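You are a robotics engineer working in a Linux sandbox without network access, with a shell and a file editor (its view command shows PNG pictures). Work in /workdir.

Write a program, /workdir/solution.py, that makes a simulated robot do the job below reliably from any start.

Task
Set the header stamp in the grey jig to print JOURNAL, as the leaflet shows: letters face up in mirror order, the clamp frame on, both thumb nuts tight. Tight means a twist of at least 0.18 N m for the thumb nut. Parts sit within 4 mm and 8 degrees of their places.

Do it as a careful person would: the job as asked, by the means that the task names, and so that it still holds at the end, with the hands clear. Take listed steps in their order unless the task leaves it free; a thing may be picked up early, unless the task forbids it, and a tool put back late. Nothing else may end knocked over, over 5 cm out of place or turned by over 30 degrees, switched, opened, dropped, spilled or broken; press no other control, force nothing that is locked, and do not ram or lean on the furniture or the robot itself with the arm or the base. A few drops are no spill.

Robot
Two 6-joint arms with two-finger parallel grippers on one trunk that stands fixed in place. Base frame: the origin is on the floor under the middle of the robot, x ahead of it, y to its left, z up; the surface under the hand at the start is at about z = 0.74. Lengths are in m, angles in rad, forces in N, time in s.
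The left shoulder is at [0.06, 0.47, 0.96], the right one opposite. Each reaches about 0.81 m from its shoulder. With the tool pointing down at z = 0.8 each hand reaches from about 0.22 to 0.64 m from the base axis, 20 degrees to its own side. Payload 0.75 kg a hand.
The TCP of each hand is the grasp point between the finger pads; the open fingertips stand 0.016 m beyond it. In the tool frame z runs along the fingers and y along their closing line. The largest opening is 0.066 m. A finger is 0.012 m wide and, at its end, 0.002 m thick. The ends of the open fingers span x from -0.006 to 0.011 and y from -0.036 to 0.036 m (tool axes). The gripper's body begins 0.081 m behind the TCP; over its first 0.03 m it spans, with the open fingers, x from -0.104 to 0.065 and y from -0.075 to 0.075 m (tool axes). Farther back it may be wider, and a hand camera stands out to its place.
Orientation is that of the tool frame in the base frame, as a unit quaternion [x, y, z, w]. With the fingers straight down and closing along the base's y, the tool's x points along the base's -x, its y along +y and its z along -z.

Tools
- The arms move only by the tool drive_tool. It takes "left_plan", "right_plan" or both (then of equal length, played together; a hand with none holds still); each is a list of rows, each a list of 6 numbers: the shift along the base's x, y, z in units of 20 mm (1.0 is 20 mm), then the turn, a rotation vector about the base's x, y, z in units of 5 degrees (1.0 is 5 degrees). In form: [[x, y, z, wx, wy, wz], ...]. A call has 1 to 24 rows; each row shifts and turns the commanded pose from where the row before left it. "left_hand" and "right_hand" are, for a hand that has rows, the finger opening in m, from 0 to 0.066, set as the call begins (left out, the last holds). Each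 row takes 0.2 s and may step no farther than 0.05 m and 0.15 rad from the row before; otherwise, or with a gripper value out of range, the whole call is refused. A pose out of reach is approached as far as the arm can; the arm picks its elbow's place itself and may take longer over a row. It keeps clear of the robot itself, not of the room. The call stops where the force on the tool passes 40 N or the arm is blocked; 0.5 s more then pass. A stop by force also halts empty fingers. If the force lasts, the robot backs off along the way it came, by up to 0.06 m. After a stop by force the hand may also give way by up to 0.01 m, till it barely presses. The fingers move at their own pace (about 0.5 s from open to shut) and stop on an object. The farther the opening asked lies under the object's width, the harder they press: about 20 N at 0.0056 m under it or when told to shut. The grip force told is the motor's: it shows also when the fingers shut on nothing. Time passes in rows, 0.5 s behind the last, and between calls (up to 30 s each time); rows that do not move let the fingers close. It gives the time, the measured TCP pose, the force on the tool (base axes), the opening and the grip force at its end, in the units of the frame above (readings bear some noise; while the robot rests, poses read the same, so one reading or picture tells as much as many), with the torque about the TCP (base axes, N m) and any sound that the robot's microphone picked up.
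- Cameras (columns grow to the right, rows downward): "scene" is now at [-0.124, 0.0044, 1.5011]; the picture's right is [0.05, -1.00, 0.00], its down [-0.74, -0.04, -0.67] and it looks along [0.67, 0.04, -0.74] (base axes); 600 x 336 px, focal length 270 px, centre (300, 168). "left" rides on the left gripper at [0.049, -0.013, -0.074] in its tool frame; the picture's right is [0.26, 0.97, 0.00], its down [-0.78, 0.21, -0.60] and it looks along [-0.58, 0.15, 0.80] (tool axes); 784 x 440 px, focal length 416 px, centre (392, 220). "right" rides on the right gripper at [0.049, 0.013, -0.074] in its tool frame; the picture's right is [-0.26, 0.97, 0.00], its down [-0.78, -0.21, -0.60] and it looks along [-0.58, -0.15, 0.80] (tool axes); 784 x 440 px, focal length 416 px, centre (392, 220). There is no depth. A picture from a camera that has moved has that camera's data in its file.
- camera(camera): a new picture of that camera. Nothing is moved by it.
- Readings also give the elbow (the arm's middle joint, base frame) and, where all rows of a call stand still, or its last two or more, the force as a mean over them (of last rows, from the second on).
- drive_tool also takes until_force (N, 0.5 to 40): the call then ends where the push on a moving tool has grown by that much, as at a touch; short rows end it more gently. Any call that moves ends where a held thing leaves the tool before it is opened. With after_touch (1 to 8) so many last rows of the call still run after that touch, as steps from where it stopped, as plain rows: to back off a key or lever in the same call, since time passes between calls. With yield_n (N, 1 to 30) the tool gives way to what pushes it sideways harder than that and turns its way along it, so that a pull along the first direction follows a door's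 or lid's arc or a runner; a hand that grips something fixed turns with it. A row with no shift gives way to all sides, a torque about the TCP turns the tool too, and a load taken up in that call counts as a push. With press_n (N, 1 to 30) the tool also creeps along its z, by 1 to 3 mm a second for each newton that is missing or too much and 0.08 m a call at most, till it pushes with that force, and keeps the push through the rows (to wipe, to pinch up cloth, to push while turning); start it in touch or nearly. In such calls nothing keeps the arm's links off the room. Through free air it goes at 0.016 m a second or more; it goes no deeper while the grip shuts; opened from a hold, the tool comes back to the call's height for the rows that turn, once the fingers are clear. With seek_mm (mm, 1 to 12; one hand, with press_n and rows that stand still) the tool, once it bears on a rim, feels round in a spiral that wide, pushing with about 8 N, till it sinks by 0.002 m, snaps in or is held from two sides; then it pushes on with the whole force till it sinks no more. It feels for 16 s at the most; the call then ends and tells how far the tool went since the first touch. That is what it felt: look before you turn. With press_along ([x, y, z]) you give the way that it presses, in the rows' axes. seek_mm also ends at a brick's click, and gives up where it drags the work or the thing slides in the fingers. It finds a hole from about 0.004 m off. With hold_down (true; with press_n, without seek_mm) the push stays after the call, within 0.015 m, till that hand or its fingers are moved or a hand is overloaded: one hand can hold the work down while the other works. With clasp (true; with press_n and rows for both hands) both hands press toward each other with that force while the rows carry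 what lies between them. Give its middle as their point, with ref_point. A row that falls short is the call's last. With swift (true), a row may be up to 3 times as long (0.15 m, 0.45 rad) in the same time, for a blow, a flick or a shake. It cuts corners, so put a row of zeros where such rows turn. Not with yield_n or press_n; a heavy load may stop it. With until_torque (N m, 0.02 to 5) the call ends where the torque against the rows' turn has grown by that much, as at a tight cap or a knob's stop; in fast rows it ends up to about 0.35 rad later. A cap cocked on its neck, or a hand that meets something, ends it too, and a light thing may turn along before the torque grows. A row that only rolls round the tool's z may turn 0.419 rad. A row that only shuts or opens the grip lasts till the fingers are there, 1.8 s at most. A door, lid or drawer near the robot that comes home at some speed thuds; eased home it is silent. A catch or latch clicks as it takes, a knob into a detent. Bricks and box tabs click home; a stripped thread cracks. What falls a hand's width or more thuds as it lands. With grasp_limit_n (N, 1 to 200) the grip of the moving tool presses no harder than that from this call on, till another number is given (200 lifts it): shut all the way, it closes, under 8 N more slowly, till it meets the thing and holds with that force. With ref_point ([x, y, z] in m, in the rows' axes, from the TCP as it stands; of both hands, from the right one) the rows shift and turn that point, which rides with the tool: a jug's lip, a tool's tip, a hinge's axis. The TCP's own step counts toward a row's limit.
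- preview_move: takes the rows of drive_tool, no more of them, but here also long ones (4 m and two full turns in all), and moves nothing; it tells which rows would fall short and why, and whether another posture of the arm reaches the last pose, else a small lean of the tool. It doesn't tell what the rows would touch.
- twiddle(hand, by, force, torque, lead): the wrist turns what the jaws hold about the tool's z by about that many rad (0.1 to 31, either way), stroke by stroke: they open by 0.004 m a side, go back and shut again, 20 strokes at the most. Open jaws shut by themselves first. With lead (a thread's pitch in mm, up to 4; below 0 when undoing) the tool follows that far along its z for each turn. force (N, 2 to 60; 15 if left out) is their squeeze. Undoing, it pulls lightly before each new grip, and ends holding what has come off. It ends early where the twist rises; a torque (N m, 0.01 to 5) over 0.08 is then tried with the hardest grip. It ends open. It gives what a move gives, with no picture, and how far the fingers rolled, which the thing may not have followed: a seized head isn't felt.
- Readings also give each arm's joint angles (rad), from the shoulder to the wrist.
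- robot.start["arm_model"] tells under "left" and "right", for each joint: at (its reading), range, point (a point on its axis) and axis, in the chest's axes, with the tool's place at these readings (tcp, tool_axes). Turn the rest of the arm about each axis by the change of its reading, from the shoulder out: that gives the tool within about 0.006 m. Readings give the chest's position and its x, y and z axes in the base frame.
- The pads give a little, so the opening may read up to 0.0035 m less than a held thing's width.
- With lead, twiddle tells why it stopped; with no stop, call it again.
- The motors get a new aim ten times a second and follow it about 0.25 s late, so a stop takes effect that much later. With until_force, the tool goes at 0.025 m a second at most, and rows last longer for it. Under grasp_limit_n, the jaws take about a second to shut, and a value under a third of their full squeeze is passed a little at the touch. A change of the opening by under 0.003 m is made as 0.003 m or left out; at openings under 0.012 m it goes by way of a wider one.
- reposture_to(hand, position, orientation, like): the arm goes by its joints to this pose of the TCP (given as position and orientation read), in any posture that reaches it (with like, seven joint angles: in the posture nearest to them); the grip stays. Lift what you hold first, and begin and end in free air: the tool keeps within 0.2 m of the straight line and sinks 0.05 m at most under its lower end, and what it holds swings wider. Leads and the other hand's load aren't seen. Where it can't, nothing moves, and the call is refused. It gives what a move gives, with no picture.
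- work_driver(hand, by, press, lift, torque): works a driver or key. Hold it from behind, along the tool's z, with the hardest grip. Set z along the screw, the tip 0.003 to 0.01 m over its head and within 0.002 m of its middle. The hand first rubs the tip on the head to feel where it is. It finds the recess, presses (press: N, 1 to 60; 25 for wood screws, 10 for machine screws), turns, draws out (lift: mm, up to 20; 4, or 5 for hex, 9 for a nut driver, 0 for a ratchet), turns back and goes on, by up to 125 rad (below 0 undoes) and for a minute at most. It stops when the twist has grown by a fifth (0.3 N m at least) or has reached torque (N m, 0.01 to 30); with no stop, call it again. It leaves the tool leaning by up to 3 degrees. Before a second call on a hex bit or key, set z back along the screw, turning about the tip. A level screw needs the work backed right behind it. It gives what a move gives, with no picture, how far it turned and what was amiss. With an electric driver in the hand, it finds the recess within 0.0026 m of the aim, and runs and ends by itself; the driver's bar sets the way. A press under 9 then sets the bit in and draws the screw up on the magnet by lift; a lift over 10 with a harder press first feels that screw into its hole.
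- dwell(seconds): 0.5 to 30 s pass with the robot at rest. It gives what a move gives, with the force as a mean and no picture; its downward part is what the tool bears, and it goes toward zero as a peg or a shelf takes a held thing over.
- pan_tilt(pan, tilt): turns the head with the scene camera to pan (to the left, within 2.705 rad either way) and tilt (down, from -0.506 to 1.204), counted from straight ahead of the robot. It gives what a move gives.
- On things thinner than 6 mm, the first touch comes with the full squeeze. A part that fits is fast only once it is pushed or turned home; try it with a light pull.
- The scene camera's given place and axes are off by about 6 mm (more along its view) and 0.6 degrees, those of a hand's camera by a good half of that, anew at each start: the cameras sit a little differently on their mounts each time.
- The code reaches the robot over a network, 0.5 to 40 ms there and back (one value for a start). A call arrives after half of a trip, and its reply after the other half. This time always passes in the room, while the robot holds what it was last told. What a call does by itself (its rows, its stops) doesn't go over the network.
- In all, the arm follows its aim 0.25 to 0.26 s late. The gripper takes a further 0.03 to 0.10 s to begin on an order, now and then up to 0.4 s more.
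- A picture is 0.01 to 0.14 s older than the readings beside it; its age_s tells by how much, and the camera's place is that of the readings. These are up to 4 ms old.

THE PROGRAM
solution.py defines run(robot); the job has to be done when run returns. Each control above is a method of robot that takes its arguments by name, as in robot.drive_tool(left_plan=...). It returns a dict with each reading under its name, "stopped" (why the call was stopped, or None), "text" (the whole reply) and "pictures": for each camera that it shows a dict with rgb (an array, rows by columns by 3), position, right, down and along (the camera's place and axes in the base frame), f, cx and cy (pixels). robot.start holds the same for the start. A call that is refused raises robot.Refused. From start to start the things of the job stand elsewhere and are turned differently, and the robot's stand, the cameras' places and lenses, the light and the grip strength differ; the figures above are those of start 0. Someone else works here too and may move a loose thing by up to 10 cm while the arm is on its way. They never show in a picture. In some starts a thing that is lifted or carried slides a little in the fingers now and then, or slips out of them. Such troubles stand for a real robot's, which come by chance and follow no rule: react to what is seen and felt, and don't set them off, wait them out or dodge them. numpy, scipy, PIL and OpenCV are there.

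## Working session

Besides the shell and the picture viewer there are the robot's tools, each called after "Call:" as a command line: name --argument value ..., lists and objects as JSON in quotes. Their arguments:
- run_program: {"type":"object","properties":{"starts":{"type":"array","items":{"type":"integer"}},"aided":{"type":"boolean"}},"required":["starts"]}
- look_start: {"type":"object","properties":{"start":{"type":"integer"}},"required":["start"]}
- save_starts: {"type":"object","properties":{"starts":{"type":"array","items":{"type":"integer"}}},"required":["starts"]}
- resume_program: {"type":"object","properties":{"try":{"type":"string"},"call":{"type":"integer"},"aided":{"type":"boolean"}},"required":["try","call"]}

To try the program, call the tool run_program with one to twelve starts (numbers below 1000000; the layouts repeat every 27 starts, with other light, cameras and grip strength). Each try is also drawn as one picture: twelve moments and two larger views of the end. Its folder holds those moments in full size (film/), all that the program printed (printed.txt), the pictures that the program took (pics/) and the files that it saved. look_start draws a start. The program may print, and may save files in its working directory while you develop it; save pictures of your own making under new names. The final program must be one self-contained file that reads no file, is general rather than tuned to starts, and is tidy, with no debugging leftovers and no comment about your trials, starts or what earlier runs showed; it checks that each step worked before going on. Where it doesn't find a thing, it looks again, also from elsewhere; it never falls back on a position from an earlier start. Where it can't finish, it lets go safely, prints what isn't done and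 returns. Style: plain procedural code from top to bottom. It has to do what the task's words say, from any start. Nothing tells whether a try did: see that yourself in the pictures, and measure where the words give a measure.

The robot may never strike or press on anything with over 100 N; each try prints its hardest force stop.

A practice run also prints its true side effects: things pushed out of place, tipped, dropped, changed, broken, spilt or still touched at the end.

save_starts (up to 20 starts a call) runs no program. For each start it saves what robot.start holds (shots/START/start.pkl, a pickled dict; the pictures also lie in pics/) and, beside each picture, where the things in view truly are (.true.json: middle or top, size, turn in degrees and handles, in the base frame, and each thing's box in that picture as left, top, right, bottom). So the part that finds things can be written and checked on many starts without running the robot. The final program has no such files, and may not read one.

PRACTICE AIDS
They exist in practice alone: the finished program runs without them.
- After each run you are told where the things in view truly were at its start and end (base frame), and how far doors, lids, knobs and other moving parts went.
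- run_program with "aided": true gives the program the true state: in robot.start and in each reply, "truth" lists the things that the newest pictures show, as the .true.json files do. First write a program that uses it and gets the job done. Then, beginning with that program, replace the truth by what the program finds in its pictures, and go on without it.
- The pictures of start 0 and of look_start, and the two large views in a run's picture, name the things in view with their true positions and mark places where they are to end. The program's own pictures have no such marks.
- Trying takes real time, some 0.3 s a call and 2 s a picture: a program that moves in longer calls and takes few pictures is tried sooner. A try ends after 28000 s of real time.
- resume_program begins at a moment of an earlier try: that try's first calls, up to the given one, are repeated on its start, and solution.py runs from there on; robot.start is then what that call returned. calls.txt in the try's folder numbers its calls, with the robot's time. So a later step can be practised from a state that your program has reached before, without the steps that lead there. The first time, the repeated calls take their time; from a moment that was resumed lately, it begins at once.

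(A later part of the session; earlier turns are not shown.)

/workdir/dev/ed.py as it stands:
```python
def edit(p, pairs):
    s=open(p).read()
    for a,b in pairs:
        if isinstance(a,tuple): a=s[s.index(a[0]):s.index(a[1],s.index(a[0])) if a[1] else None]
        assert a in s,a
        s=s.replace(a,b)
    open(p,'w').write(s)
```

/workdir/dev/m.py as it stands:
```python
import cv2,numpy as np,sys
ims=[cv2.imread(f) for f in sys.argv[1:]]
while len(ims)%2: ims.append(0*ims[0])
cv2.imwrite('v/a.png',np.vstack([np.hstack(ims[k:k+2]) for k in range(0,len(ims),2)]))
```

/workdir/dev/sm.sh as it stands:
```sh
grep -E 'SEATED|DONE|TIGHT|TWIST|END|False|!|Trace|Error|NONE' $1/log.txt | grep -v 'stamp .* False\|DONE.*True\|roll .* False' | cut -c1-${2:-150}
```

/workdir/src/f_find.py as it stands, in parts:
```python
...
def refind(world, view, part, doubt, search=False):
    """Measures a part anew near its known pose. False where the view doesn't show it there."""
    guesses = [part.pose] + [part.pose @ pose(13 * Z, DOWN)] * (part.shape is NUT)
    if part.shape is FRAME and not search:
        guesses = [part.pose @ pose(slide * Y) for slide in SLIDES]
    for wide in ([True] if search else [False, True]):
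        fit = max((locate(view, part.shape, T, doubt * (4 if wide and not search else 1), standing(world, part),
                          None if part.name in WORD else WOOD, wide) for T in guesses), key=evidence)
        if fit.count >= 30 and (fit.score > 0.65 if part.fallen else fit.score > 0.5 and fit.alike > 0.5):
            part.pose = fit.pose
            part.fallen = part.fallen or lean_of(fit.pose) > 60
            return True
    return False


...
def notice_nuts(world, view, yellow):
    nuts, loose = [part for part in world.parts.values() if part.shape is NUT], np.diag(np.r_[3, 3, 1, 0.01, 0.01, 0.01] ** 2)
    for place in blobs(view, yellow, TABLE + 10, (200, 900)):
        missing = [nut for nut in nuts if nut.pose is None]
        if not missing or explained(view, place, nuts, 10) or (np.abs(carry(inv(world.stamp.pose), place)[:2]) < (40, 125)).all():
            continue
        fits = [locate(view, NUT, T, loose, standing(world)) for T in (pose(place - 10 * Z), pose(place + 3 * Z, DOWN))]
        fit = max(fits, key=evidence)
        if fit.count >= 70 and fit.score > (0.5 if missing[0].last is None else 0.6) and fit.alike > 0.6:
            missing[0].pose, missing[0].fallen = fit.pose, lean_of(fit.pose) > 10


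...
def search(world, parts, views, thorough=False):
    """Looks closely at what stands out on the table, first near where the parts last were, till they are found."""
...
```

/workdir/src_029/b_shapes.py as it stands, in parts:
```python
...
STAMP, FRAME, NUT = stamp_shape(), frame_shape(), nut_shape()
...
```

View /workdir/v/a.png

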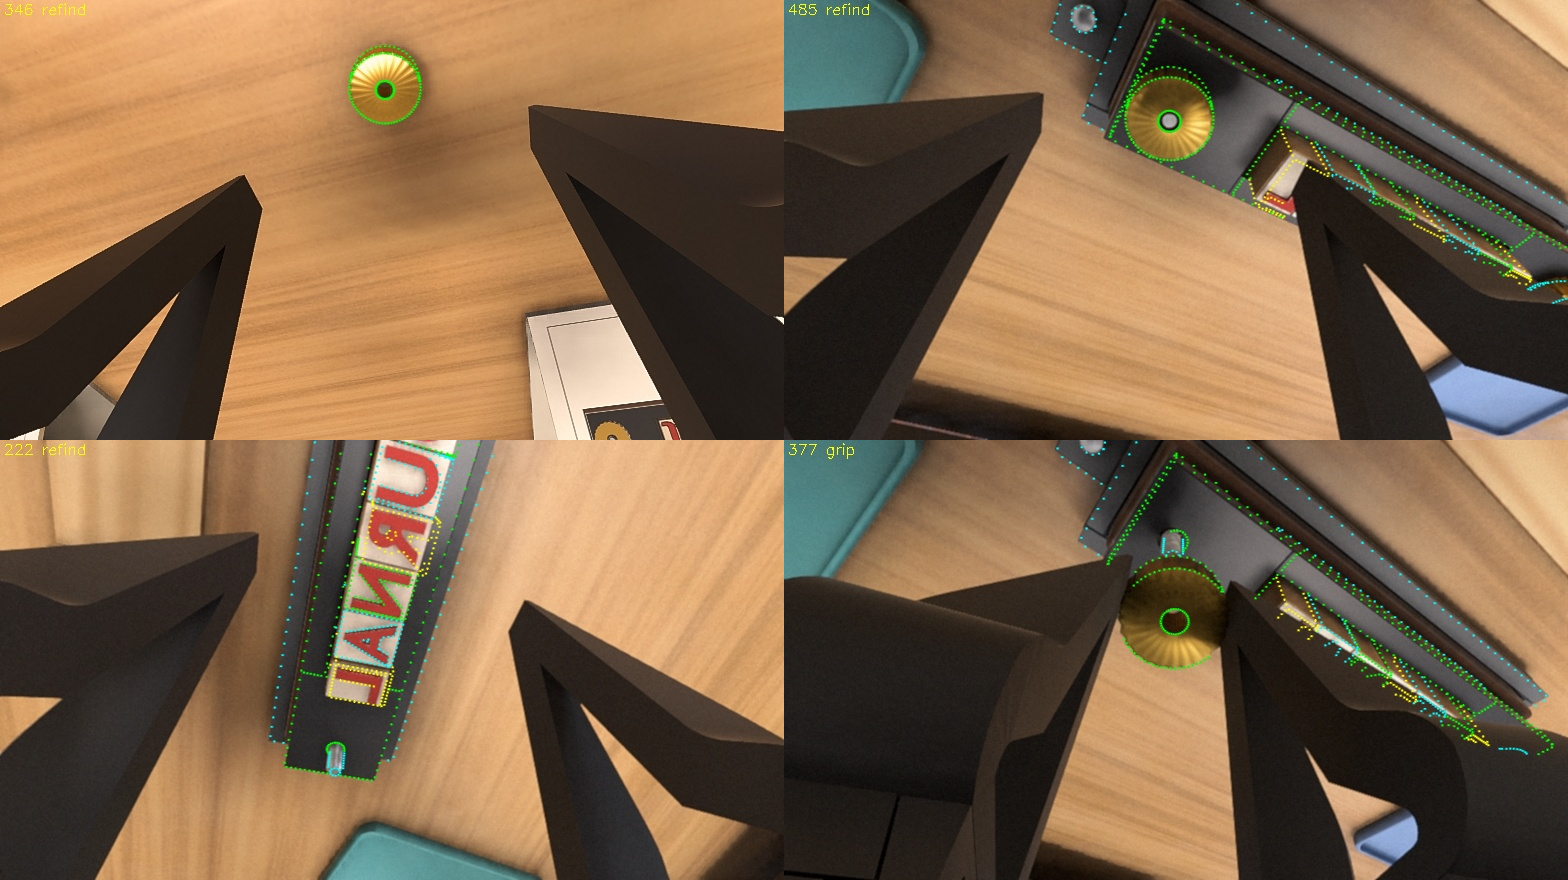

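```bash
cd /workdir && cat runs/0[123]*/log.txt | grep 'refind.* nut' | awk '{print $6,$8,$10,$12}' | sort -k3 -n | head -30; echo; cat runs/0[23]*/log.txt | grep 'refind [A-Z] ' | awk '{print $5,$7,$9,$11}' | sort -k3 -n | awk '$1=="True"' | head -8;  cat runs/0[23]*/log.txt | grep 'refind [A-Z] ' | awk '{print $5,$7,$9,$11}' | sort -k2 -n -r | awk '$1=="False"' | head -12; echo; cat runs/0[23]*/log.txt | grep 'refind frame ' | awk '{print $5,$7,$9,$11}' | sort -k3 -n | head -14
```

```text
False 0.00 0.00 0
False 0.22 0.12 140
False 0.26 0.21 138
True 0.86 0.49 166
True 0.85 0.50 138
True 0.78 0.60 165
True 0.75 0.63 138
True 0.76 0.64 138
True 0.88 0.64 139
True 0.80 0.67 166
True 0.82 0.67 139
True 0.74 0.69 139
True 0.73 0.70 164
True 0.78 0.71 140
True 0.81 0.72 127
True 0.86 0.72 108
True 0.73 0.73 138
True 0.75 0.73 137
True 0.84 0.73 139
True 0.66 0.74 141
True 0.73 0.74 163
True 0.82 0.74 138
True 0.72 0.75 139
True 0.80 0.75 138
True 0.82 0.75 138
True 0.78 0.76 138
True 0.74 0.77 138
True 0.77 0.77 138
True 0.78 0.77 138
True 0.83 0.77 166

True 0.86 -0.26 59
True 0.63 0.01 69
True 0.89 0.02 64
True 0.91 0.09 50
True 0.91 0.23 44
True 0.88 0.28 95
True 0.94 0.28 37
True 0.95 0.28 34
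False 0.88 0.06 21
False 0.70 0.37 31
False 0.62 0.23 46
False 0.48 -0.05 92
False 0.44 0.03 75
False 0.41 0.50 82
False 0.38 0.44 63
False 0.38 0.05 102
False 0.37 0.06 64
False 0.36 -0.01 57
False 0.34 -0.05 66
False 0.28 0.76 87

False 0.20 0.15 258
False 0.19 0.17 321
False 0.21 0.19 321
False 0.22 0.22 281
False 0.20 0.23 343
False 0.16 0.25 373
False 0.29 0.26 249
False 0.22 0.28 335
False 0.17 0.32 416
False 0.18 0.32 415
False 0.29 0.32 234
False 0.18 0.33 315
False 0.19 0.33 342
False 0.17 0.34 345
```

```bash
cd /workdir && python3 - <<'E'
import sys; sys.path.insert(0,'dev')
from ed import edit
edit('src/f_find.py',[("""        if fit.count >= 30 and (fit.score > 0.65 if part.fallen else fit.score > 0.5 and fit.alike > 0.5):
""","""        by_edges = fit.score > 0.65 and (part.fallen or part.shape is NUT)  # a nut's glint spoils its colours
        if fit.count >= 30 and (by_edges or not part.fallen and fit.score > 0.5 and fit.alike > 0.5):
"""),("""fit.score > (0.5 if missing[0].last is None else 0.6) and fit.alike > 0.6:""","""fit.score > (0.5 if missing[0].last is None else 0.6) and fit.alike > (0.4 if fit.score > 0.72 else 0.6):""")])
E
python3 build.py dev
```

```text
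1856 lines
```

Call:
run_program --starts '[59,64,66]' --aided true

```text
start 59: the program ran to its end; ended at 917 s after 524 calls; force stops 0; side effects: none; picture: runs/032_start59/film.png
truly, at the start (base frame, m): letter block middle [0.349, 0.314, 0.76], turned -70.0 degrees; letter block middle [0.458, -0.13, 0.76], turned -94.0 degrees; letter block middle [0.524, -0.136, 0.76], turned -94.0 degrees; letter block middle [0.454, -0.18, 0.76], turned -94.0 degrees; letter block middle [0.411, 0.337, 0.76], turned -70.0 degrees; letter block middle [0.332, 0.361, 0.76], turned -70.0 degrees; letter block middle [0.394, 0.384, 0.76], turned -70.0 degrees; clamp frame middle [0.555, 0.113, 0.758], turned -91.0 degrees; thumb nut middle [0.374, 0.092, 0.746], turned 177.0 degrees; thumb nut middle [0.618, -0.062, 0.746], turned -117.0 degrees; teal type tray middle [0.372, 0.349, 0.745], turned -70.0 degrees; header stamp block middle [0.465, 0.12, 0.772], turned -90.0 degrees; blue type tray middle [0.489, -0.158, 0.745], turned -94.0 degrees; frame rest middle [0.555, 0.113, 0.747], turned -91.0 degrees; fountain pen cap middle [0.428, -0.37, 0.777], turned -90.0 degrees
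truly, at the end (base frame, m): letter block middle [0.465, 0.102, 0.786], turned -90.0 degrees; letter block middle [0.465, 0.118, 0.786], turned -90.0 degrees; letter block middle [0.465, 0.152, 0.786], turned -90.0 degrees; letter block middle [0.465, 0.167, 0.786], turned -90.0 degrees; clamp frame middle [0.465, 0.12, 0.782], turned -90.0 degrees; thumb nut middle [0.465, 0.028, 0.792], turned -119.0 degrees; thumb nut middle [0.465, 0.212, 0.792], turned -3.0 degrees; fountain pen cap middle [0.428, -0.415, 0.777], turned -90.0 degrees; fountain pen cap middle [0.428, -0.37, 0.777], turned -90.0 degrees; fountain pen cap middle [0.428, -0.46, 0.777], turned -90.0 degrees; teal type tray middle [0.372, 0.349, 0.745], turned -70.0 degrees; nib section middle [0.485, -0.415, 0.784], turned 90.0 degrees; nib section middle [0.485, -0.37, 0.784], turned 90.0 degrees; nib section middle [0.485, -0.46, 0.784], turned 90.0 degrees; nib holder middle [0.455, -0.415, 0.767], turned -90.0 degrees; marble pen stand middle [0.475, -0.64, 0.764], turned -90.0 degrees
JOURNAL is set, the frame is on and both nuts are tight.

start 64: the program ran to its end; ended at 941 s after 524 calls; force stops 0; side effects: none; picture: runs/032_start64/film.png
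truly, at the start (base frame, m): letter block middle [0.418, 0.195, 0.76], turned -91.0 degrees; letter block middle [0.54, -0.185, 0.76], turned -88.0 degrees; letter block middle [0.605, -0.183, 0.76], turned -88.0 degrees; letter block middle [0.542, -0.235, 0.76], turned -88.0 degrees; letter block middle [0.484, 0.194, 0.76], turned -91.0 degrees; letter block middle [0.419, 0.245, 0.76], turned -91.0 degrees; letter block middle [0.485, 0.244, 0.76], turned -91.0 degrees; clamp frame middle [0.596, 0.009, 0.758], turned -101.0 degrees; thumb nut middle [0.597, 0.194, 0.746], turned 107.0 degrees; thumb nut middle [0.259, -0.09, 0.746], turned -151.0 degrees; teal type tray middle [0.452, 0.219, 0.745], turned -91.0 degrees; header stamp block middle [0.465, 0.02, 0.772], turned -90.0 degrees
truly, at the end (base frame, m): letter block middle [0.465, -0.015, 0.786], turned -90.0 degrees; letter block middle [0.465, 0.002, 0.786], turned -90.0 degrees; letter block middle [0.465, 0.019, 0.786], turned -90.0 degrees; letter block middle [0.465, 0.035, 0.786], turned -90.0 degrees; letter block middle [0.465, 0.053, 0.786], turned -90.0 degrees; letter block middle [0.465, 0.069, 0.786], turned -90.0 degrees; clamp frame middle [0.465, 0.019, 0.782], turned -90.0 degrees; thumb nut middle [0.465, -0.072, 0.792], turned 85.0 degrees; thumb nut middle [0.465, 0.112, 0.792], turned -1.0 degrees; fountain pen cap middle [0.428, -0.47, 0.777], turned -90.0 degrees; fountain pen cap middle [0.428, -0.515, 0.777], turned -90.0 degrees; nib section middle [0.485, -0.47, 0.784], turned 90.0 degrees; fountain pen cap middle [0.428, -0.56, 0.777], turned -90.0 degrees; nib section middle [0.485, -0.515, 0.784], turned 90.0 degrees; nib holder middle [0.455, -0.515, 0.767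], turned -90.0 degrees; nib section middle [0.485, -0.56, 0.784], turned 90.0 degrees
JOURNAL is set, the frame is on and both nuts are tight.

start 66: the program ran to its end; ended at 793 s after 447 calls; force stops 0; side effects: none; picture: runs/032_start66/film.png
truly, at the start (base frame, m): letter block middle [0.437, 0.195, 0.76], turned -74.0 degrees; letter block middle [0.475, -0.219, 0.76], turned -119.0 degrees; letter block middle [0.533, -0.25, 0.76], turned -119.0 degrees; letter block middle [0.451, -0.262, 0.76], turned -119.0 degrees; letter block middle [0.501, 0.213, 0.76], turned -74.0 degrees; letter block middle [0.423, 0.243, 0.76], turned -74.0 degrees; letter block middle [0.487, 0.261, 0.76], turned -74.0 degrees; clamp frame middle [0.591, -0.002, 0.758], turned -106.0 degrees; thumb nut middle [0.687, 0.184, 0.746], turned -10.0 degrees; thumb nut middle [0.246, -0.146, 0.746], turned -17.0 degrees; header stamp block middle [0.465, 0.02, 0.772], turned -90.0 degrees; blue type tray middle [0.492, -0.256, 0.745], turned -119.0 degrees; teal type tray middle [0.462, 0.228, 0.745], turned -74.0 degrees; frame rest middle [0.591, -0.002, 0.747], turned -106.0 degrees
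truly, at the end (base frame, m): letter block middle [0.464, -0.016, 0.786], turned -90.0 degrees; letter block middle [0.465, 0.001, 0.786], turned -90.0 degrees; letter block middle [0.465, 0.018, 0.786], turned -90.0 degrees; letter block middle [0.465, 0.034, 0.786], turned -90.0 degrees; letter block middle [0.464, 0.052, 0.786], turned -90.0 degrees; letter block middle [0.465, 0.068, 0.786], turned -90.0 degrees; clamp frame middle [0.465, 0.019, 0.782], turned -90.0 degrees; thumb nut middle [0.465, -0.072, 0.792], turned -71.0 degrees; thumb nut middle [0.465, 0.112, 0.792], turned 126.0 degrees; fountain pen cap middle [0.428, -0.47, 0.777], turned -90.0 degrees; fountain pen cap middle [0.428, -0.515, 0.777], turned -90.0 degrees; nib section middle [0.485, -0.47, 0.784], turned 90.0 degrees; nib section middle [0.485, -0.515, 0.784], turned 90.0 degrees; fountain pen cap middle [0.428, -0.56, 0.777], turned -90.0 degrees; nib holder middle [0.455, -0.515, 0.767], turned -90.0 degrees; nib section middle [0.485, -0.56, 0.784], turned 90.0 degrees
JOURNAL is set, the frame is on and both nuts are tight.
```

```bash
cd /workdir; for s in 59 64 66; do echo == $s; sh dev/sm.sh runs/032_start$s 170 | grep -v 'SEATED.*False\|plan .*final False'| cut -c1-130 ; grep -c PART runs/032_start$s/log.txt; done
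```

```text
== 59
[72 166s]  SEATED J True 0.6 0.7 0.7 -0.8 0.3 0.6 in stamp 0.6 -50.3 30.7 -0.8 0.3 0.6
[106 228s]  SEATED O True 0.4 -0.4 0.3 -0.7 0.0 0.1 in stamp 0.4 -36.4 30.3 -0.7 0.0 0.1
[138 285s]  SEATED U True 0.0 0.5 -0.3 -0.3 0.1 -0.0 in stamp 0.0 -18.3 29.7 -0.3 0.1 -0.0
[170 343s]  SEATED R True 0.1 -0.8 -0.0 -1.4 0.1 -0.2 in stamp 0.1 -3.4 30.0 -1.4 0.1 -0.2
[186 364s]  SEATED N True -0.3 0.2 -0.1 -0.4 0.0 0.2 in stamp -0.3 13.9 29.9 -0.4 0.0 0.2
[220 414s]  SEATED A True 0.0 1.5 -0.8 -0.2 0.2 -0.1 in stamp 0.1 32.8 29.2 -0.2 0.2 -0.1
[235 436s]  SEATED L True -1.1 2.1 -0.3 -0.3 0.2 0.1 in stamp -1.0 49.9 29.7 -0.3 0.2 0.1
[262 498s]  SEATED frame True 0.6 -0.7 -0.6 -0.5 0.4 0.1 in stamp 0.6 -0.7 37.4 -0.5 0.4 0.1
[268 512s]    ! drive_tool stopped in row 10 (left hand): the held thing left the tool; the commanded pose is now the measured one
[293 560s]  SEATED first nut True -0.3 0.8 0.8 -0.1 0.5 -70.1 in stamp -0.3 -91.3 52.8 -0.1 0.5 -70.1
[338 650s]    ! drive_tool stopped in row 9 (left hand): the torque grew by the amount asked; the commanded pose is now the measur
[384 693s]  TWIST 0.39
[388 697s] TIGHT first nut True ('0.3 -92.6 46.2 0.1 0.0 -0.7', '| truth-est [ 6.1 -6.7 -0.7] yaw -29.0 tilt 0') [-119.0, -117.0]
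[397 717s]   refind second nut False score 0.12 alike 0.29 n 128 moved -9.1 -1.2 7.9 0.0 -179.9 0.2 | truth-est [ 54.2 -65.8   4.4
[427 774s]  SEATED second nut True 0.0 -0.5 -0.0 0.1 0.2 169.8 in stamp 0.0 91.6 52.0 0.1 0.2 169.8
[473 865s]    ! drive_tool stopped in row 10 (left hand): the torque grew by the amount asked; the commanded pose is now the measu
[518 905s]  TWIST 0.40
[522 910s] TIGHT second nut True ('0.3 92.4 45.8 0.0 0.0 -0.7', '| truth-est [ 8.6 -7.5 -0.3] yaw 87.0 tilt 0') [-119.0, -3.0]
[524 916s] END real 1333s cpu 137s
19
== 64
[76 173s]  SEATED J True 0.3 -0.9 0.3 -0.9 0.1 -0.6 in stamp 0.3 -51.8 30.3 -0.9 0.1 -0.6
[93 200s]  SEATED O True 0.6 3.2 1.3 -0.5 -0.1 0.1 in stamp 0.6 -32.6 31.3 -0.5 -0.1 0.1
[124 255s]  SEATED U True 0.1 -2.1 0.5 -1.9 -0.4 0.2 in stamp 0.1 -19.9 30.5 -1.9 -0.4 0.2
[147 296s]  SEATED R True 0.6 2.9 0.3 -0.7 -0.2 0.1 in stamp 0.6 0.2 30.3 -0.7 -0.2 0.1
[167 328s]  SEATED N True 0.7 -1.2 0.5 -2.1 -0.3 -0.3 in stamp 0.7 12.8 30.5 -2.1 -0.3 -0.3
[184 352s]  SEATED A True 0.4 -0.5 -0.9 -1.1 -0.2 0.3 in stamp 0.4 30.4 29.1 -1.1 -0.2 0.3
[198 373s]  SEATED L True 0.0 2.7 0.8 -0.2 -0.3 0.3 in stamp 0.0 49.2 30.8 -0.2 -0.3 0.3
[246 481s]  SEATED frame True 0.8 0.4 -1.8 0.6 -0.0 0.1 in stamp 0.8 0.4 36.2 0.6 -0.0 0.1
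[260 505s]  SEATED first nut True -1.2 1.2 0.2 -0.3 -0.1 29.9 in stamp -1.2 -90.9 52.2 -0.3 -0.1 29.9
[307 605s]    ! drive_tool stopped in row 10 (right hand): the torque grew by the amount asked; the commanded pose is now the meas
[354 649s]  TWIST 0.33
[358 653s] TIGHT first nut True ('-0.5 -91.4 47.0 -0.1 -0.0 0.0', '| truth-est [-10.    0.1  -1.5] yaw -5.0 tilt 0') [85.0, -151.0
[368 673s]   refind second nut False score 0.11 alike 0.12 n 158 moved -10.0 0.2 14.1 -0.0 179.9 -0.0 | truth-est [-14.1  59.8  -1
[378 702s]   grip False score 0.54 alike 0.00 n 102 moved 0.9 -1.5 0.2 -0.6 0.4 0.0 gap 25.1 | truth-est [-11.   -0.7   0.4] yaw -
[380 705s]   grip False score 0.53 alike 0.00 n 103 moved 1.2 -1.3 -0.2 0.2 0.3 -0.0 gap 25.1 | truth-est [-11.3  -0.8   0.9] yaw 
[424 793s]  SEATED second nut True -1.0 1.0 0.3 0.9 -0.3 169.9 in stamp -1.0 93.1 52.3 0.9 -0.3 169.9
[470 884s]    ! drive_tool stopped in row 11 (left hand): the torque grew by the amount asked; the commanded pose is now the measu
[518 930s]  TWIST 0.35
[522 934s] TIGHT second nut True ('-0.0 92.6 46.6 -0.1 -0.0 0.0', '| truth-est [-10.5  -0.1  -1.1] yaw 89.0 tilt 0') [85.0, -1.0]
[524 941s] END real 1419s cpu 155s
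16
== 66
[73 171s]  SEATED J True 0.1 -0.8 -0.3 -1.2 0.1 -0.0 in stamp 0.1 -51.7 29.7 -1.2 0.1 -0.0
[91 202s]  SEATED O True 0.5 3.5 0.6 -0.2 0.2 0.2 in stamp 0.5 -32.5 30.6 -0.2 0.2 0.2
[109 228s]  SEATED U True 0.2 -0.3 0.3 -1.3 -0.0 0.2 in stamp 0.2 -15.9 30.3 -1.3 0.0 0.2
[126 255s]  SEATED R True 0.4 1.4 0.5 -0.4 0.0 0.3 in stamp 0.4 1.6 30.5 -0.4 0.0 0.3
[143 286s]  SEATED N True 1.6 -1.7 -1.2 -2.4 0.2 -0.0 in stamp 1.6 12.0 28.8 -2.4 0.2 -0.0
[159 312s]  SEATED A True 0.3 -0.7 -0.7 -1.0 -0.0 -0.1 in stamp 0.3 30.2 29.3 -1.0 -0.0 -0.1
[175 335s]  SEATED L True -0.1 2.2 0.7 -0.1 -0.3 0.1 in stamp -0.1 48.7 30.7 -0.1 -0.3 0.1
[196 381s]  SEATED frame True -0.0 -1.0 -1.9 -0.2 0.2 -0.3 in stamp -0.1 -1.0 36.1 -0.2 0.2 -0.3
[211 413s]  SEATED first nut True 0.3 -2.0 -2.0 -0.3 0.1 -19.9 in stamp 0.2 -94.1 50.0 -0.3 0.1 -19.9
[258 518s]    ! drive_tool stopped in row 10 (right hand): the torque grew by the amount asked; the commanded pose is now the meas
[304 562s]  TWIST 0.22
[308 566s] TIGHT first nut True ('0.3 -92.0 46.0 -0.1 0.1 -0.1', '| truth-est [ 2.9  3.6 -0.5] yaw 19.0 tilt 0') [-71.0, -17.0]
[317 588s]   refind second nut False score 0.14 alike 0.21 n 168 moved -8.1 1.3 16.9 0.0 -179.9 -0.4 | truth-est [ 13.3 -92.1  -4.
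[347 648s]  SEATED second nut True 0.8 -0.6 0.6 0.4 -0.2 169.9 in stamp 0.8 91.5 52.6 0.4 -0.2 169.9
[392 733s]    ! drive_tool stopped in row 12 (left hand): the torque grew by the amount asked; the commanded pose is now the measu
[441 782s]  TWIST 0.28
[445 786s] TIGHT second nut True ('0.6 92.6 46.3 -0.0 0.1 -0.1', '| truth-est [ 2.9  3.  -0.8] yaw 36.0 tilt 0') [126.0]
[447 793s] END real 1127s cpu 113s
14
```

```bash
cd /workdir && awk -F'[][ ]' '$2>=258 && $2<=308' runs/032_start66/log.txt | grep 'roll\|line_up\|fingers 0' | cut -c1-120; awk -F'[][ ]' '$2>=366 && $2<=424' runs/032_start64/log.txt | grep -v '      miss\|  stamp \|travel' | cut -c1-190; python3 dev/m.py runs/032_start64/d378_grip.jpg runs/032_start64/d380_grip.jpg
```

```text
[258 518s]    roll 5.70 False q5 0.89 twist -0.15 gap 24.3 pads [ -1.2 -91.7  54.7]
[262 524s]    line_up True -0.0 -0.7 -0.5 -0.2 0.1 0.5 z 57.0
[263 525s]    fingers 0 -> 24.3 force 23.7
[264 526s]    roll 0.07 True q5 0.91 twist 0.31 gap 24.3 pads [ -0.1 -92.5  56.2]
[265 526s]    roll 0.07 True q5 0.97 twist 0.30 gap 24.5 pads [ -0.2 -92.4  56.2]
[266 527s]    roll 0.07 True q5 1.04 twist 0.31 gap 24.5 pads [ -0.4 -92.4  56.1]
[267 528s]    roll 0.07 True q5 1.11 twist 0.31 gap 24.5 pads [ -0.6 -92.   56.2]
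[268 528s]    roll 0.07 True q5 1.17 twist 0.19 gap 24.8 pads [ -1.  -91.8  56.1]
[271 532s]    line_up True -0.2 0.1 0.6 -0.2 -0.0 0.3 z 57.0
[272 533s]    fingers 0 -> 24.8 force 23.2
[273 534s]    roll 0.07 True q5 1.21 twist 0.18 gap 25.0 pads [ -0.4 -92.2  56.5]
[274 534s]    roll 0.07 True q5 1.28 twist 0.18 gap 25.0 pads [ -0.4 -92.2  56.4]
[275 535s]    roll 0.07 True q5 1.35 twist 0.13 gap 25.0 pads [ -0.4 -92.2  56.3]
[276 536s]    roll 0.07 True q5 1.42 twist 0.05 gap 25.0 pads [ -0.3 -92.2  56.2]
[277 537s]    roll 0.07 True q5 1.49 twist 0.05 gap 24.5 pads [ -0.4 -92.1  56.1]
[280 541s]    line_up True 0.4 0.2 0.1 0.1 0.1 -0.1 z 57.0
[281 542s]    fingers 0 -> 24.5 force 24.2
[282 542s]    roll 0.07 True q5 1.54 twist 0.07 gap 24.5 pads [  0.4 -92.   56.8]
[283 543s]    roll 0.07 True q5 1.60 twist 0.18 gap 24.3 pads [  0.7 -92.2  56.3]
[284 544s]    roll 0.07 True q5 1.65 twist 0.24 gap 24.5 pads [  0.4 -92.   56.1]
[285 544s]    roll 0.07 True q5 1.72 twist 0.26 gap 24.5 pads [ -0.  -91.9  56.1]
[286 545s]    roll 0.07 True q5 1.79 twist 0.23 gap 24.8 pads [ -0.2 -91.4  56. ]
[289 549s]    line_up True 0.3 -0.3 -0.6 0.0 -0.0 0.2 z 57.0
[290 550s]    fingers 0 -> 24.8 force 24.0
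[291 550s]    roll 0.07 True q5 1.83 twist 0.21 gap 25.0 pads [  0.1 -92.7  55.6]
[292 551s]    roll 0.07 True q5 1.89 twist 0.17 gap 25.0 pads [ -0.  -92.6  55.5]
[293 552s]    roll 0.07 True q5 1.96 twist 0.11 gap 25.0 pads [ -0.1 -92.6  55.3]
[294 553s]    roll 0.07 True q5 2.03 twist 0.13 gap 25.0 pads [ -0.1 -92.6  55.2]
[295 554s]    roll 0.07 True q5 2.10 twist 0.02 gap 24.8 pads [ -0.5 -92.6  55.3]
[298 557s]    line_up True 0.6 -0.3 0.6 0.1 -0.2 -0.0 z 57.0
[299 558s]    fingers 0 -> 24.5 force 23.7
[300 559s]    roll 0.07 True q5 2.15 twist 0.08 gap 24.5 pads [  0.4 -92.6  56.7]
[301 560s]    roll 0.07 True q5 2.21 twist 0.18 gap 24.3 pads [  0.4 -92.5  56.3]
[302 560s]    roll 0.07 True q5 2.27 twist 0.25 gap 24.5 pads [ -0.1 -92.   56.2]
[303 561s]    roll 0.07 True q5 2.33 twist 0.26 gap 24.5 pads [ -0.1 -91.6  56.2]
[304 562s]    roll 0.07 True q5 2.40 twist 0.22 gap 24.8 pads [  0.1 -91.1  56.3]
[366 669s]    fingers 40.5 -> 39.9 force 0.0
[366 669s]  SEATED second nut False -206.7 -201.5 -52.5 0.0 0.1 0.0 in stamp -206.5 -109.6 -0.5 0.0 0.1 0.0
[366 669s] PART second nut real 974s cpu 127s
[366 669s]  plan second nut left cost 3.6 final True w 25.5 tool in part [ 2.9  2.4 20.3] z [-0.26 -0.22 -0.94] x [-0.7 -0.6  0.3] to 475.7 111.5 792.0 0.0 0.0 170.0 lean 0
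[368 673s]   refind second nut False score 0.11 alike 0.12 n 158 moved -10.0 0.2 14.1 -0.0 179.9 -0.0 | truth-est [-14.1  59.8  -1.2] yaw -5.4 tilt 0
[368 673s]   noticed second nut  255.0 -30.7 738.9 0.0 0.0 0.0 lean 0 | truth-est [-10.    0.7   0.6] yaw -58.0 tilt 0
[368 673s]  SEATED second nut False -220.7 -142.2 -53.1 0.0 0.0 0.0 in stamp -220.6 -50.2 -1.1 0.0 0.0 0.0
[368 673s]  plan second nut left cost 2.3 final True w 25.5 tool in part [ 2.3 -0.  20.1] z [-0.21  0.   -0.98] x [ 1.  -0.  -0.2] to 475.7 111.5 792.0 0.0 0.0 -0.0 lean 0
[371 689s]   refind second nut True score 0.73 alike 0.63 n 140 moved -0.1 0.6 -0.9 -0.1 -0.3 0.0 | truth-est [-9.9  0.1  1.5] yaw -58.0 tilt 0
[371 689s]  SEATED second nut False -220.8 -141.6 -54.0 -0.1 -0.3 0.0 in stamp -220.7 -49.7 -2.0 -0.1 -0.3 0.0
[373 692s]    line_up True 0.4 0.3 0.6 -0.1 0.0 0.1 z 2.0
[374 693s]    sink -0.9 1.2 -0.3 0.1 0.3 -0.1 in stamp -221.6 -48.5 -2.3 0.1 -0.0 -0.1
[375 694s]    fingers 0 -> 25.1 force 33.5
[375 694s]  plan left left cost 0.8 final True w 25.5 tool in part [ 1.1  1.5 18.6] z [-0.21  0.01 -0.98] x [ 1.  -0.  -0.2] to 475.7 111.5 792.0 0.0 0.0 170.0 lean 0
[378 702s]   grip False score 0.54 alike 0.00 n 102 moved 0.9 -1.5 0.2 -0.6 0.4 0.0 gap 25.1 | truth-est [-11.   -0.7   0.4] yaw -57.7 tilt 4
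[378 702s]  plan left left cost 0.8 final True w 25.5 tool in part [ 1.1  1.5 18.6] z [-0.21  0.01 -0.98] x [ 1.  -0.  -0.2] to 475.7 111.5 792.0 0.0 0.0 170.0 lean 0
[380 705s]   grip False score 0.53 alike 0.00 n 103 moved 1.2 -1.3 -0.2 0.2 0.3 -0.0 gap 25.1 | truth-est [-11.3  -0.8   0.9] yaw -57.9 tilt 3
[381 708s]    line_up True 0.6 -0.4 0.3 0.1 0.2 -0.1 z 61.0
[382 709s]    sink 1.0 -0.7 5.9 -0.1 -0.2 -0.2 in stamp 1.0 91.4 56.9 -0.3 0.2 169.8
[383 713s]    swing 16 [2. 0. 0.] in stamp 3.6 89.7 56.6 -1.6 0.9 170.2
[384 716s]    swing 16 [3.5 0.  0. ] in stamp 4.7 88.7 56.2 -2.2 1.2 170.2
[384 716s]  plan left left cost 0.8 final True w 25.5 tool in part [ 1.1  1.5 18.6] z [-0.21  0.01 -0.98] x [ 1.  -0.  -0.2] to 475.7 111.5 792.0 0.0 0.0 170.0 lean 0
[386 719s]   grip True score 0.69 alike 0.00 n 101 moved 2.4 -1.4 -0.9 0.7 4.2 -0.0 gap 24.7 | truth-est [-13.4  -0.2   2.1] yaw -56.2 tilt 5
[387 722s]    line_up True -0.1 -0.6 0.3 -0.1 0.2 0.1 z 61.0
[388 723s]    sink 0.5 -1.4 4.7 -0.4 -0.2 0.0 in stamp 0.5 90.7 55.7 -0.3 0.5 170.0
[389 727s]    swing 16 [2. 0. 0.] in stamp 2.9 89.2 55.8 -1.7 0.8 169.8
[390 730s]    swing 16 [3.5 0.  0. ] in stamp 3.8 88.6 55.2 -2.1 1.0 169.5
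[390 730s]  plan left left cost 1.4 final True w 25.5 tool in part [ 5.1  0.6 19.2] z [-0.28  0.01 -0.96] x [ 1.  -0.  -0.3] to 475.7 111.5 792.0 0.0 0.0 170.0 lean 0
[392 733s]   grip True score 0.62 alike 0.00 n 101 moved -0.2 0.2 0.1 1.2 3.1 -0.0 gap 24.7 | truth-est [-13.9  -0.1   2.9] yaw -54.9 tilt 4
[393 736s]    line_up True 0.1 -0.7 1.1 -0.3 -0.2 -0.2 z 61.0
[394 737s]    sink 1.1 0.3 4.4 0.1 -0.4 -0.1 in stamp 1.1 92.4 55.4 -0.7 -0.2 169.9
[395 741s]    swing 16 [2. 0. 0.] in stamp 3.6 90.1 55.5 -1.6 0.7 169.8
[396 745s]    swing 16 [3.5 0.  0. ] in stamp 5.4 88.8 55.4 -2.4 0.8 169.8
[396 745s]  plan left left cost 2.0 final True w 25.5 tool in part [ 6.   0.5 18.8] z [-0.34  0.02 -0.94] x [ 0.9  0.  -0.3] to 475.7 111.5 792.0 0.0 0.0 170.0 lean 0
[398 748s]   grip True score 0.72 alike 0.00 n 101 moved -0.2 -0.0 0.2 -0.3 1.5 -0.0 gap 24.7 | truth-est [-13.8  -0.1   2.7] yaw -53.9 tilt 1
[399 751s]    line_up True 0.0 -0.6 -1.0 0.4 0.1 -0.1 z 61.0
[400 752s]    sink 0.2 -1.8 4.4 -0.3 -0.1 -0.1 in stamp 0.2 90.3 55.4 -0.2 0.4 169.9
[401 756s]    swing 16 [2. 0. 0.] in stamp 2.5 88.7 55.6 -1.7 0.9 169.9
[402 759s]    swing 16 [3.5 0.  0. ] in stamp 4.1 87.5 55.4 -2.1 1.2 169.7
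[402 759s]  plan left left cost 7.6 final False w 25.5 tool in part [ 6.3  0.6 18.5] z [-0.36  0.01 -0.93] x [ 0.9  0.  -0.4] to 365.0 70.0 740.0 0.0 0.0 170.0 lean 0
[404 763s]   grip True score 0.64 alike 0.00 n 101 moved 0.2 0.0 0.1 0.3 -1.3 0.0 gap 24.7 | truth-est [-14.3  -0.    2.7] yaw -53.3 tilt 0
[405 765s]    line_up True -0.3 -0.4 -0.1 0.2 -0.3 -0.1 z 5.0
[406 766s]    sink -1.4 0.7 1.7 0.5 -0.0 -0.0 in stamp -112.1 51.3 -0.8 0.0 -0.7 170.0
[407 767s]    fingers 40.5 -> 40.7 force 0.1
[409 770s]    fingers 66.0 -> 65.7 force 0.0
[410 770s]   refind second nut True score 0.67 alike 0.83 n 139 moved -4.1 -0.3 -0.1 -0.1 0.3 0.0 | truth-est [-10.5   0.7   0.3] yaw -54.0 tilt 0
[410 770s]  SEATED second nut False -116.3 -41.1 -52.8 0.4 -0.5 170.1 in stamp -116.2 50.9 -0.8 0.4 -0.5 170.1
[410 770s] PART second nut real 1158s cpu 150s
[410 770s]  plan second nut left cost 0.0 final True w 25.5 tool in part [ 0.  -0.  19.2] z [-0.  0. -1.] x [ 1.  -0.2 -0. ] to 475.8 111.5 792.0 0.0 0.0 169.9 lean 0
[412 777s]   refind second nut True score 0.74 alike 0.66 n 138 moved 0.2 0.3 0.3 -0.0 -0.1 -0.0 | truth-est [-10.8   0.3   0. ] yaw -54.0 tilt 0
[412 777s]  SEATED second nut False -116.0 -40.7 -52.5 0.3 -0.5 170.0 in stamp -115.9 51.3 -0.5 0.3 -0.5 170.0
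[413 779s]    line_up True -0.2 -0.3 -0.2 -0.0 0.1 -0.1 z 3.5
[414 780s]    sink -0.2 -0.2 -0.1 -0.0 0.0 -0.1 in stamp -116.1 51.1 -0.6 0.4 -0.5 169.9
[415 781s]    fingers 0 -> 23.9 force 33.1
[415 781s]  plan left left cost 0.0 final True w 25.5 tool in part [ 0.4 -0.3 18.1] z [ 0.  0. -1.] x [ 1.  -0.2  0. ] to 475.7 111.5 792.0 0.0 0.0 170.0 lean 0
[417 784s]   grip True score 0.74 alike 0.00 n 95 moved -0.6 0.3 -0.2 0.1 1.3 0.0 gap 23.9 | truth-est [-9.4  0.5 -0.6] yaw -54.1 tilt 0
[419 788s]    line_up True 0.4 -0.2 0.8 -0.2 -0.2 -0.1 z 61.0
[420 789s]    sink -1.2 0.9 1.0 0.2 0.4 -0.1 in stamp -1.2 93.0 52.0 0.6 -0.3 169.9
[421 790s]    fingers 40.5 -> 40.3 force 0.1
[423 793s]    fingers 66.0 -> 66.1 force 0.0
[424 793s]   refind second nut True score 0.68 alike 0.89 n 138 moved 0.0 0.2 0.3 0.0 0.2 0.0 | truth-est [-9.6  0.5 -0.8] yaw -53.8 tilt 0
[424 793s]  SEATED second nut True -1.0 1.0 0.3 0.9 -0.3 169.9 in stamp -1.0 93.1 52.3 0.9 -0.3 169.9
[424 793s] PART second nut real 1192s cpu 153s
```

View /workdir/v/a.png

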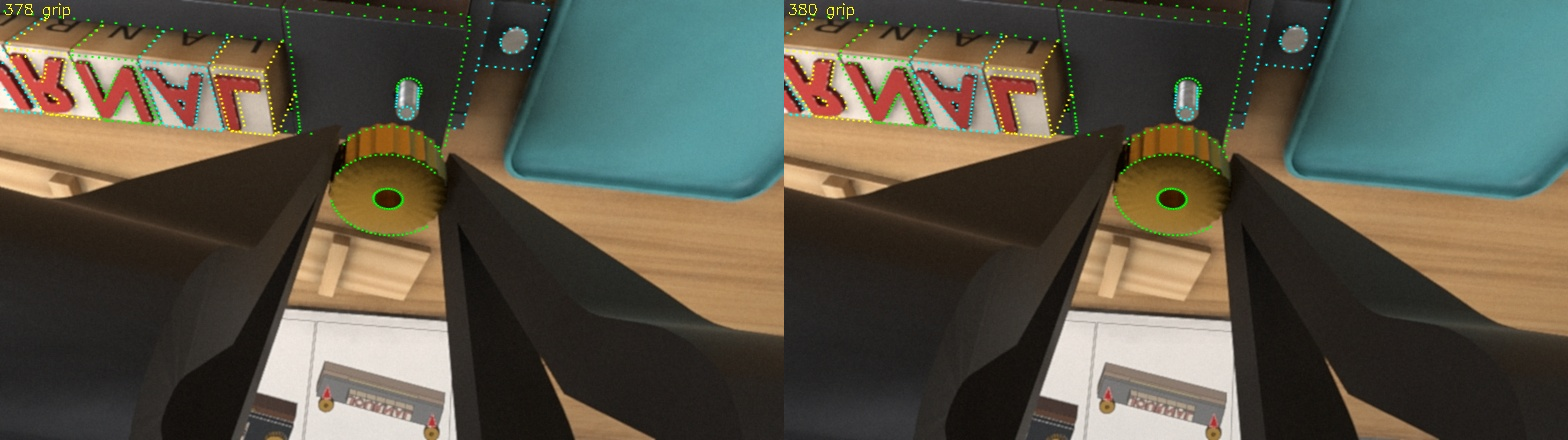

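```bash
cd /workdir && python3 - <<'E'
import glob,re
for f in sorted(glob.glob('runs/0[123]*/log.txt')):
    force=None;peaks=[];cur=[]
    for l in open(f):
        m=re.search(r'fingers 0 -> (\S+) force (\S+)',l)
        if m:
            force=float(m[2])
            if cur: peaks.append(max(cur)); cur=[]
        m=re.search(r'roll 0.07 .*twist (\S+)',l)
        if m: cur.append(float(m[1]))
        if 'TWIST' in l:
            if cur: peaks.append(max(cur)); cur=[]
            print(f[5:-8],force,l.split()[-1],peaks[-7:]); peaks=[]
E
```

```text
015_start22 33.0 0.30 [0.27, 0.34, 0.33, 0.24, 0.44]
015_start22 32.9 0.06 [0.1, 0.06, 0.07, 0.1]
015_start22 33.5 0.37 [0.34, 0.4, 0.38, 0.41, 0.41]
015_start9 24.8 0.23 [0.2, 0.27, 0.26, 0.31, 0.27]
015_start9 24.8 0.26 [0.28, 0.33, 0.21, 0.3, 0.28]
024_start14 27.0 0.06 [0.08, 0.1, 0.11, 0.08, 0.05]
024_start14 26.8 0.04 [0.08, 0.07, 0.08, 0.07, 0.07]
024_start14 27.5 0.04 [0.08, 0.06, 0.08, 0.06, 0.09]
024_start14 26.7 0.31 [0.36, 0.33, 0.35, 0.26, 0.34]
024_start14 26.4 0.32 [0.38, 0.36, 0.31, 0.36, 0.28]
025_start47 31.0 0.38 [0.35, 0.42, 0.34, 0.46, 0.31]
025_start47 30.5 0.42 [0.5, 0.44, 0.46, 0.37, 0.4]
030_start43 26.7 0.26 [0.25, 0.27, 0.22, 0.3, 0.38]
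030_start43 27.4 0.09 [0.04, 0.05, 0.05, 0.12, 0.1, 0.13, 0.09]
030_start43 26.9 0.26 [0.12, 0.33, 0.2, 0.24, 0.28, 0.3]
030_start48 33.2 0.32 [0.3, 0.4, 0.36, 0.32, 0.3]
030_start48 33.0 0.43 [0.08, 0.12, 0.33, 0.51, 0.35, 0.47, 0.35]
031_start57 33.4 0.32 [0.34, 0.41, 0.24, 0.36, 0.28]
031_start57 33.4 0.37 [0.28, 0.42, 0.27, 0.41, 0.29]
031_start61 33.3 0.29 [0.29, 0.39, 0.32, 0.21, 0.33]
031_start61 33.0 0.38 [0.27, 0.32, 0.46, 0.33, 0.42]
032_start59 32.4 0.39 [0.43, 0.45, 0.25, 0.29, 0.32]
032_start59 32.0 0.40 [0.35, 0.51, 0.44, 0.38, 0.42]
032_start64 32.8 0.33 [0.35, 0.37, 0.27, 0.28, 0.37]
032_start64 33.1 0.35 [0.45, 0.37, 0.31, 0.39, 0.26]
032_start66 23.7 0.22 [0.31, 0.18, 0.26, 0.21, 0.26]
032_start66 23.6 0.28 [0.25, 0.32, 0.2, 0.33, 0.27]
```

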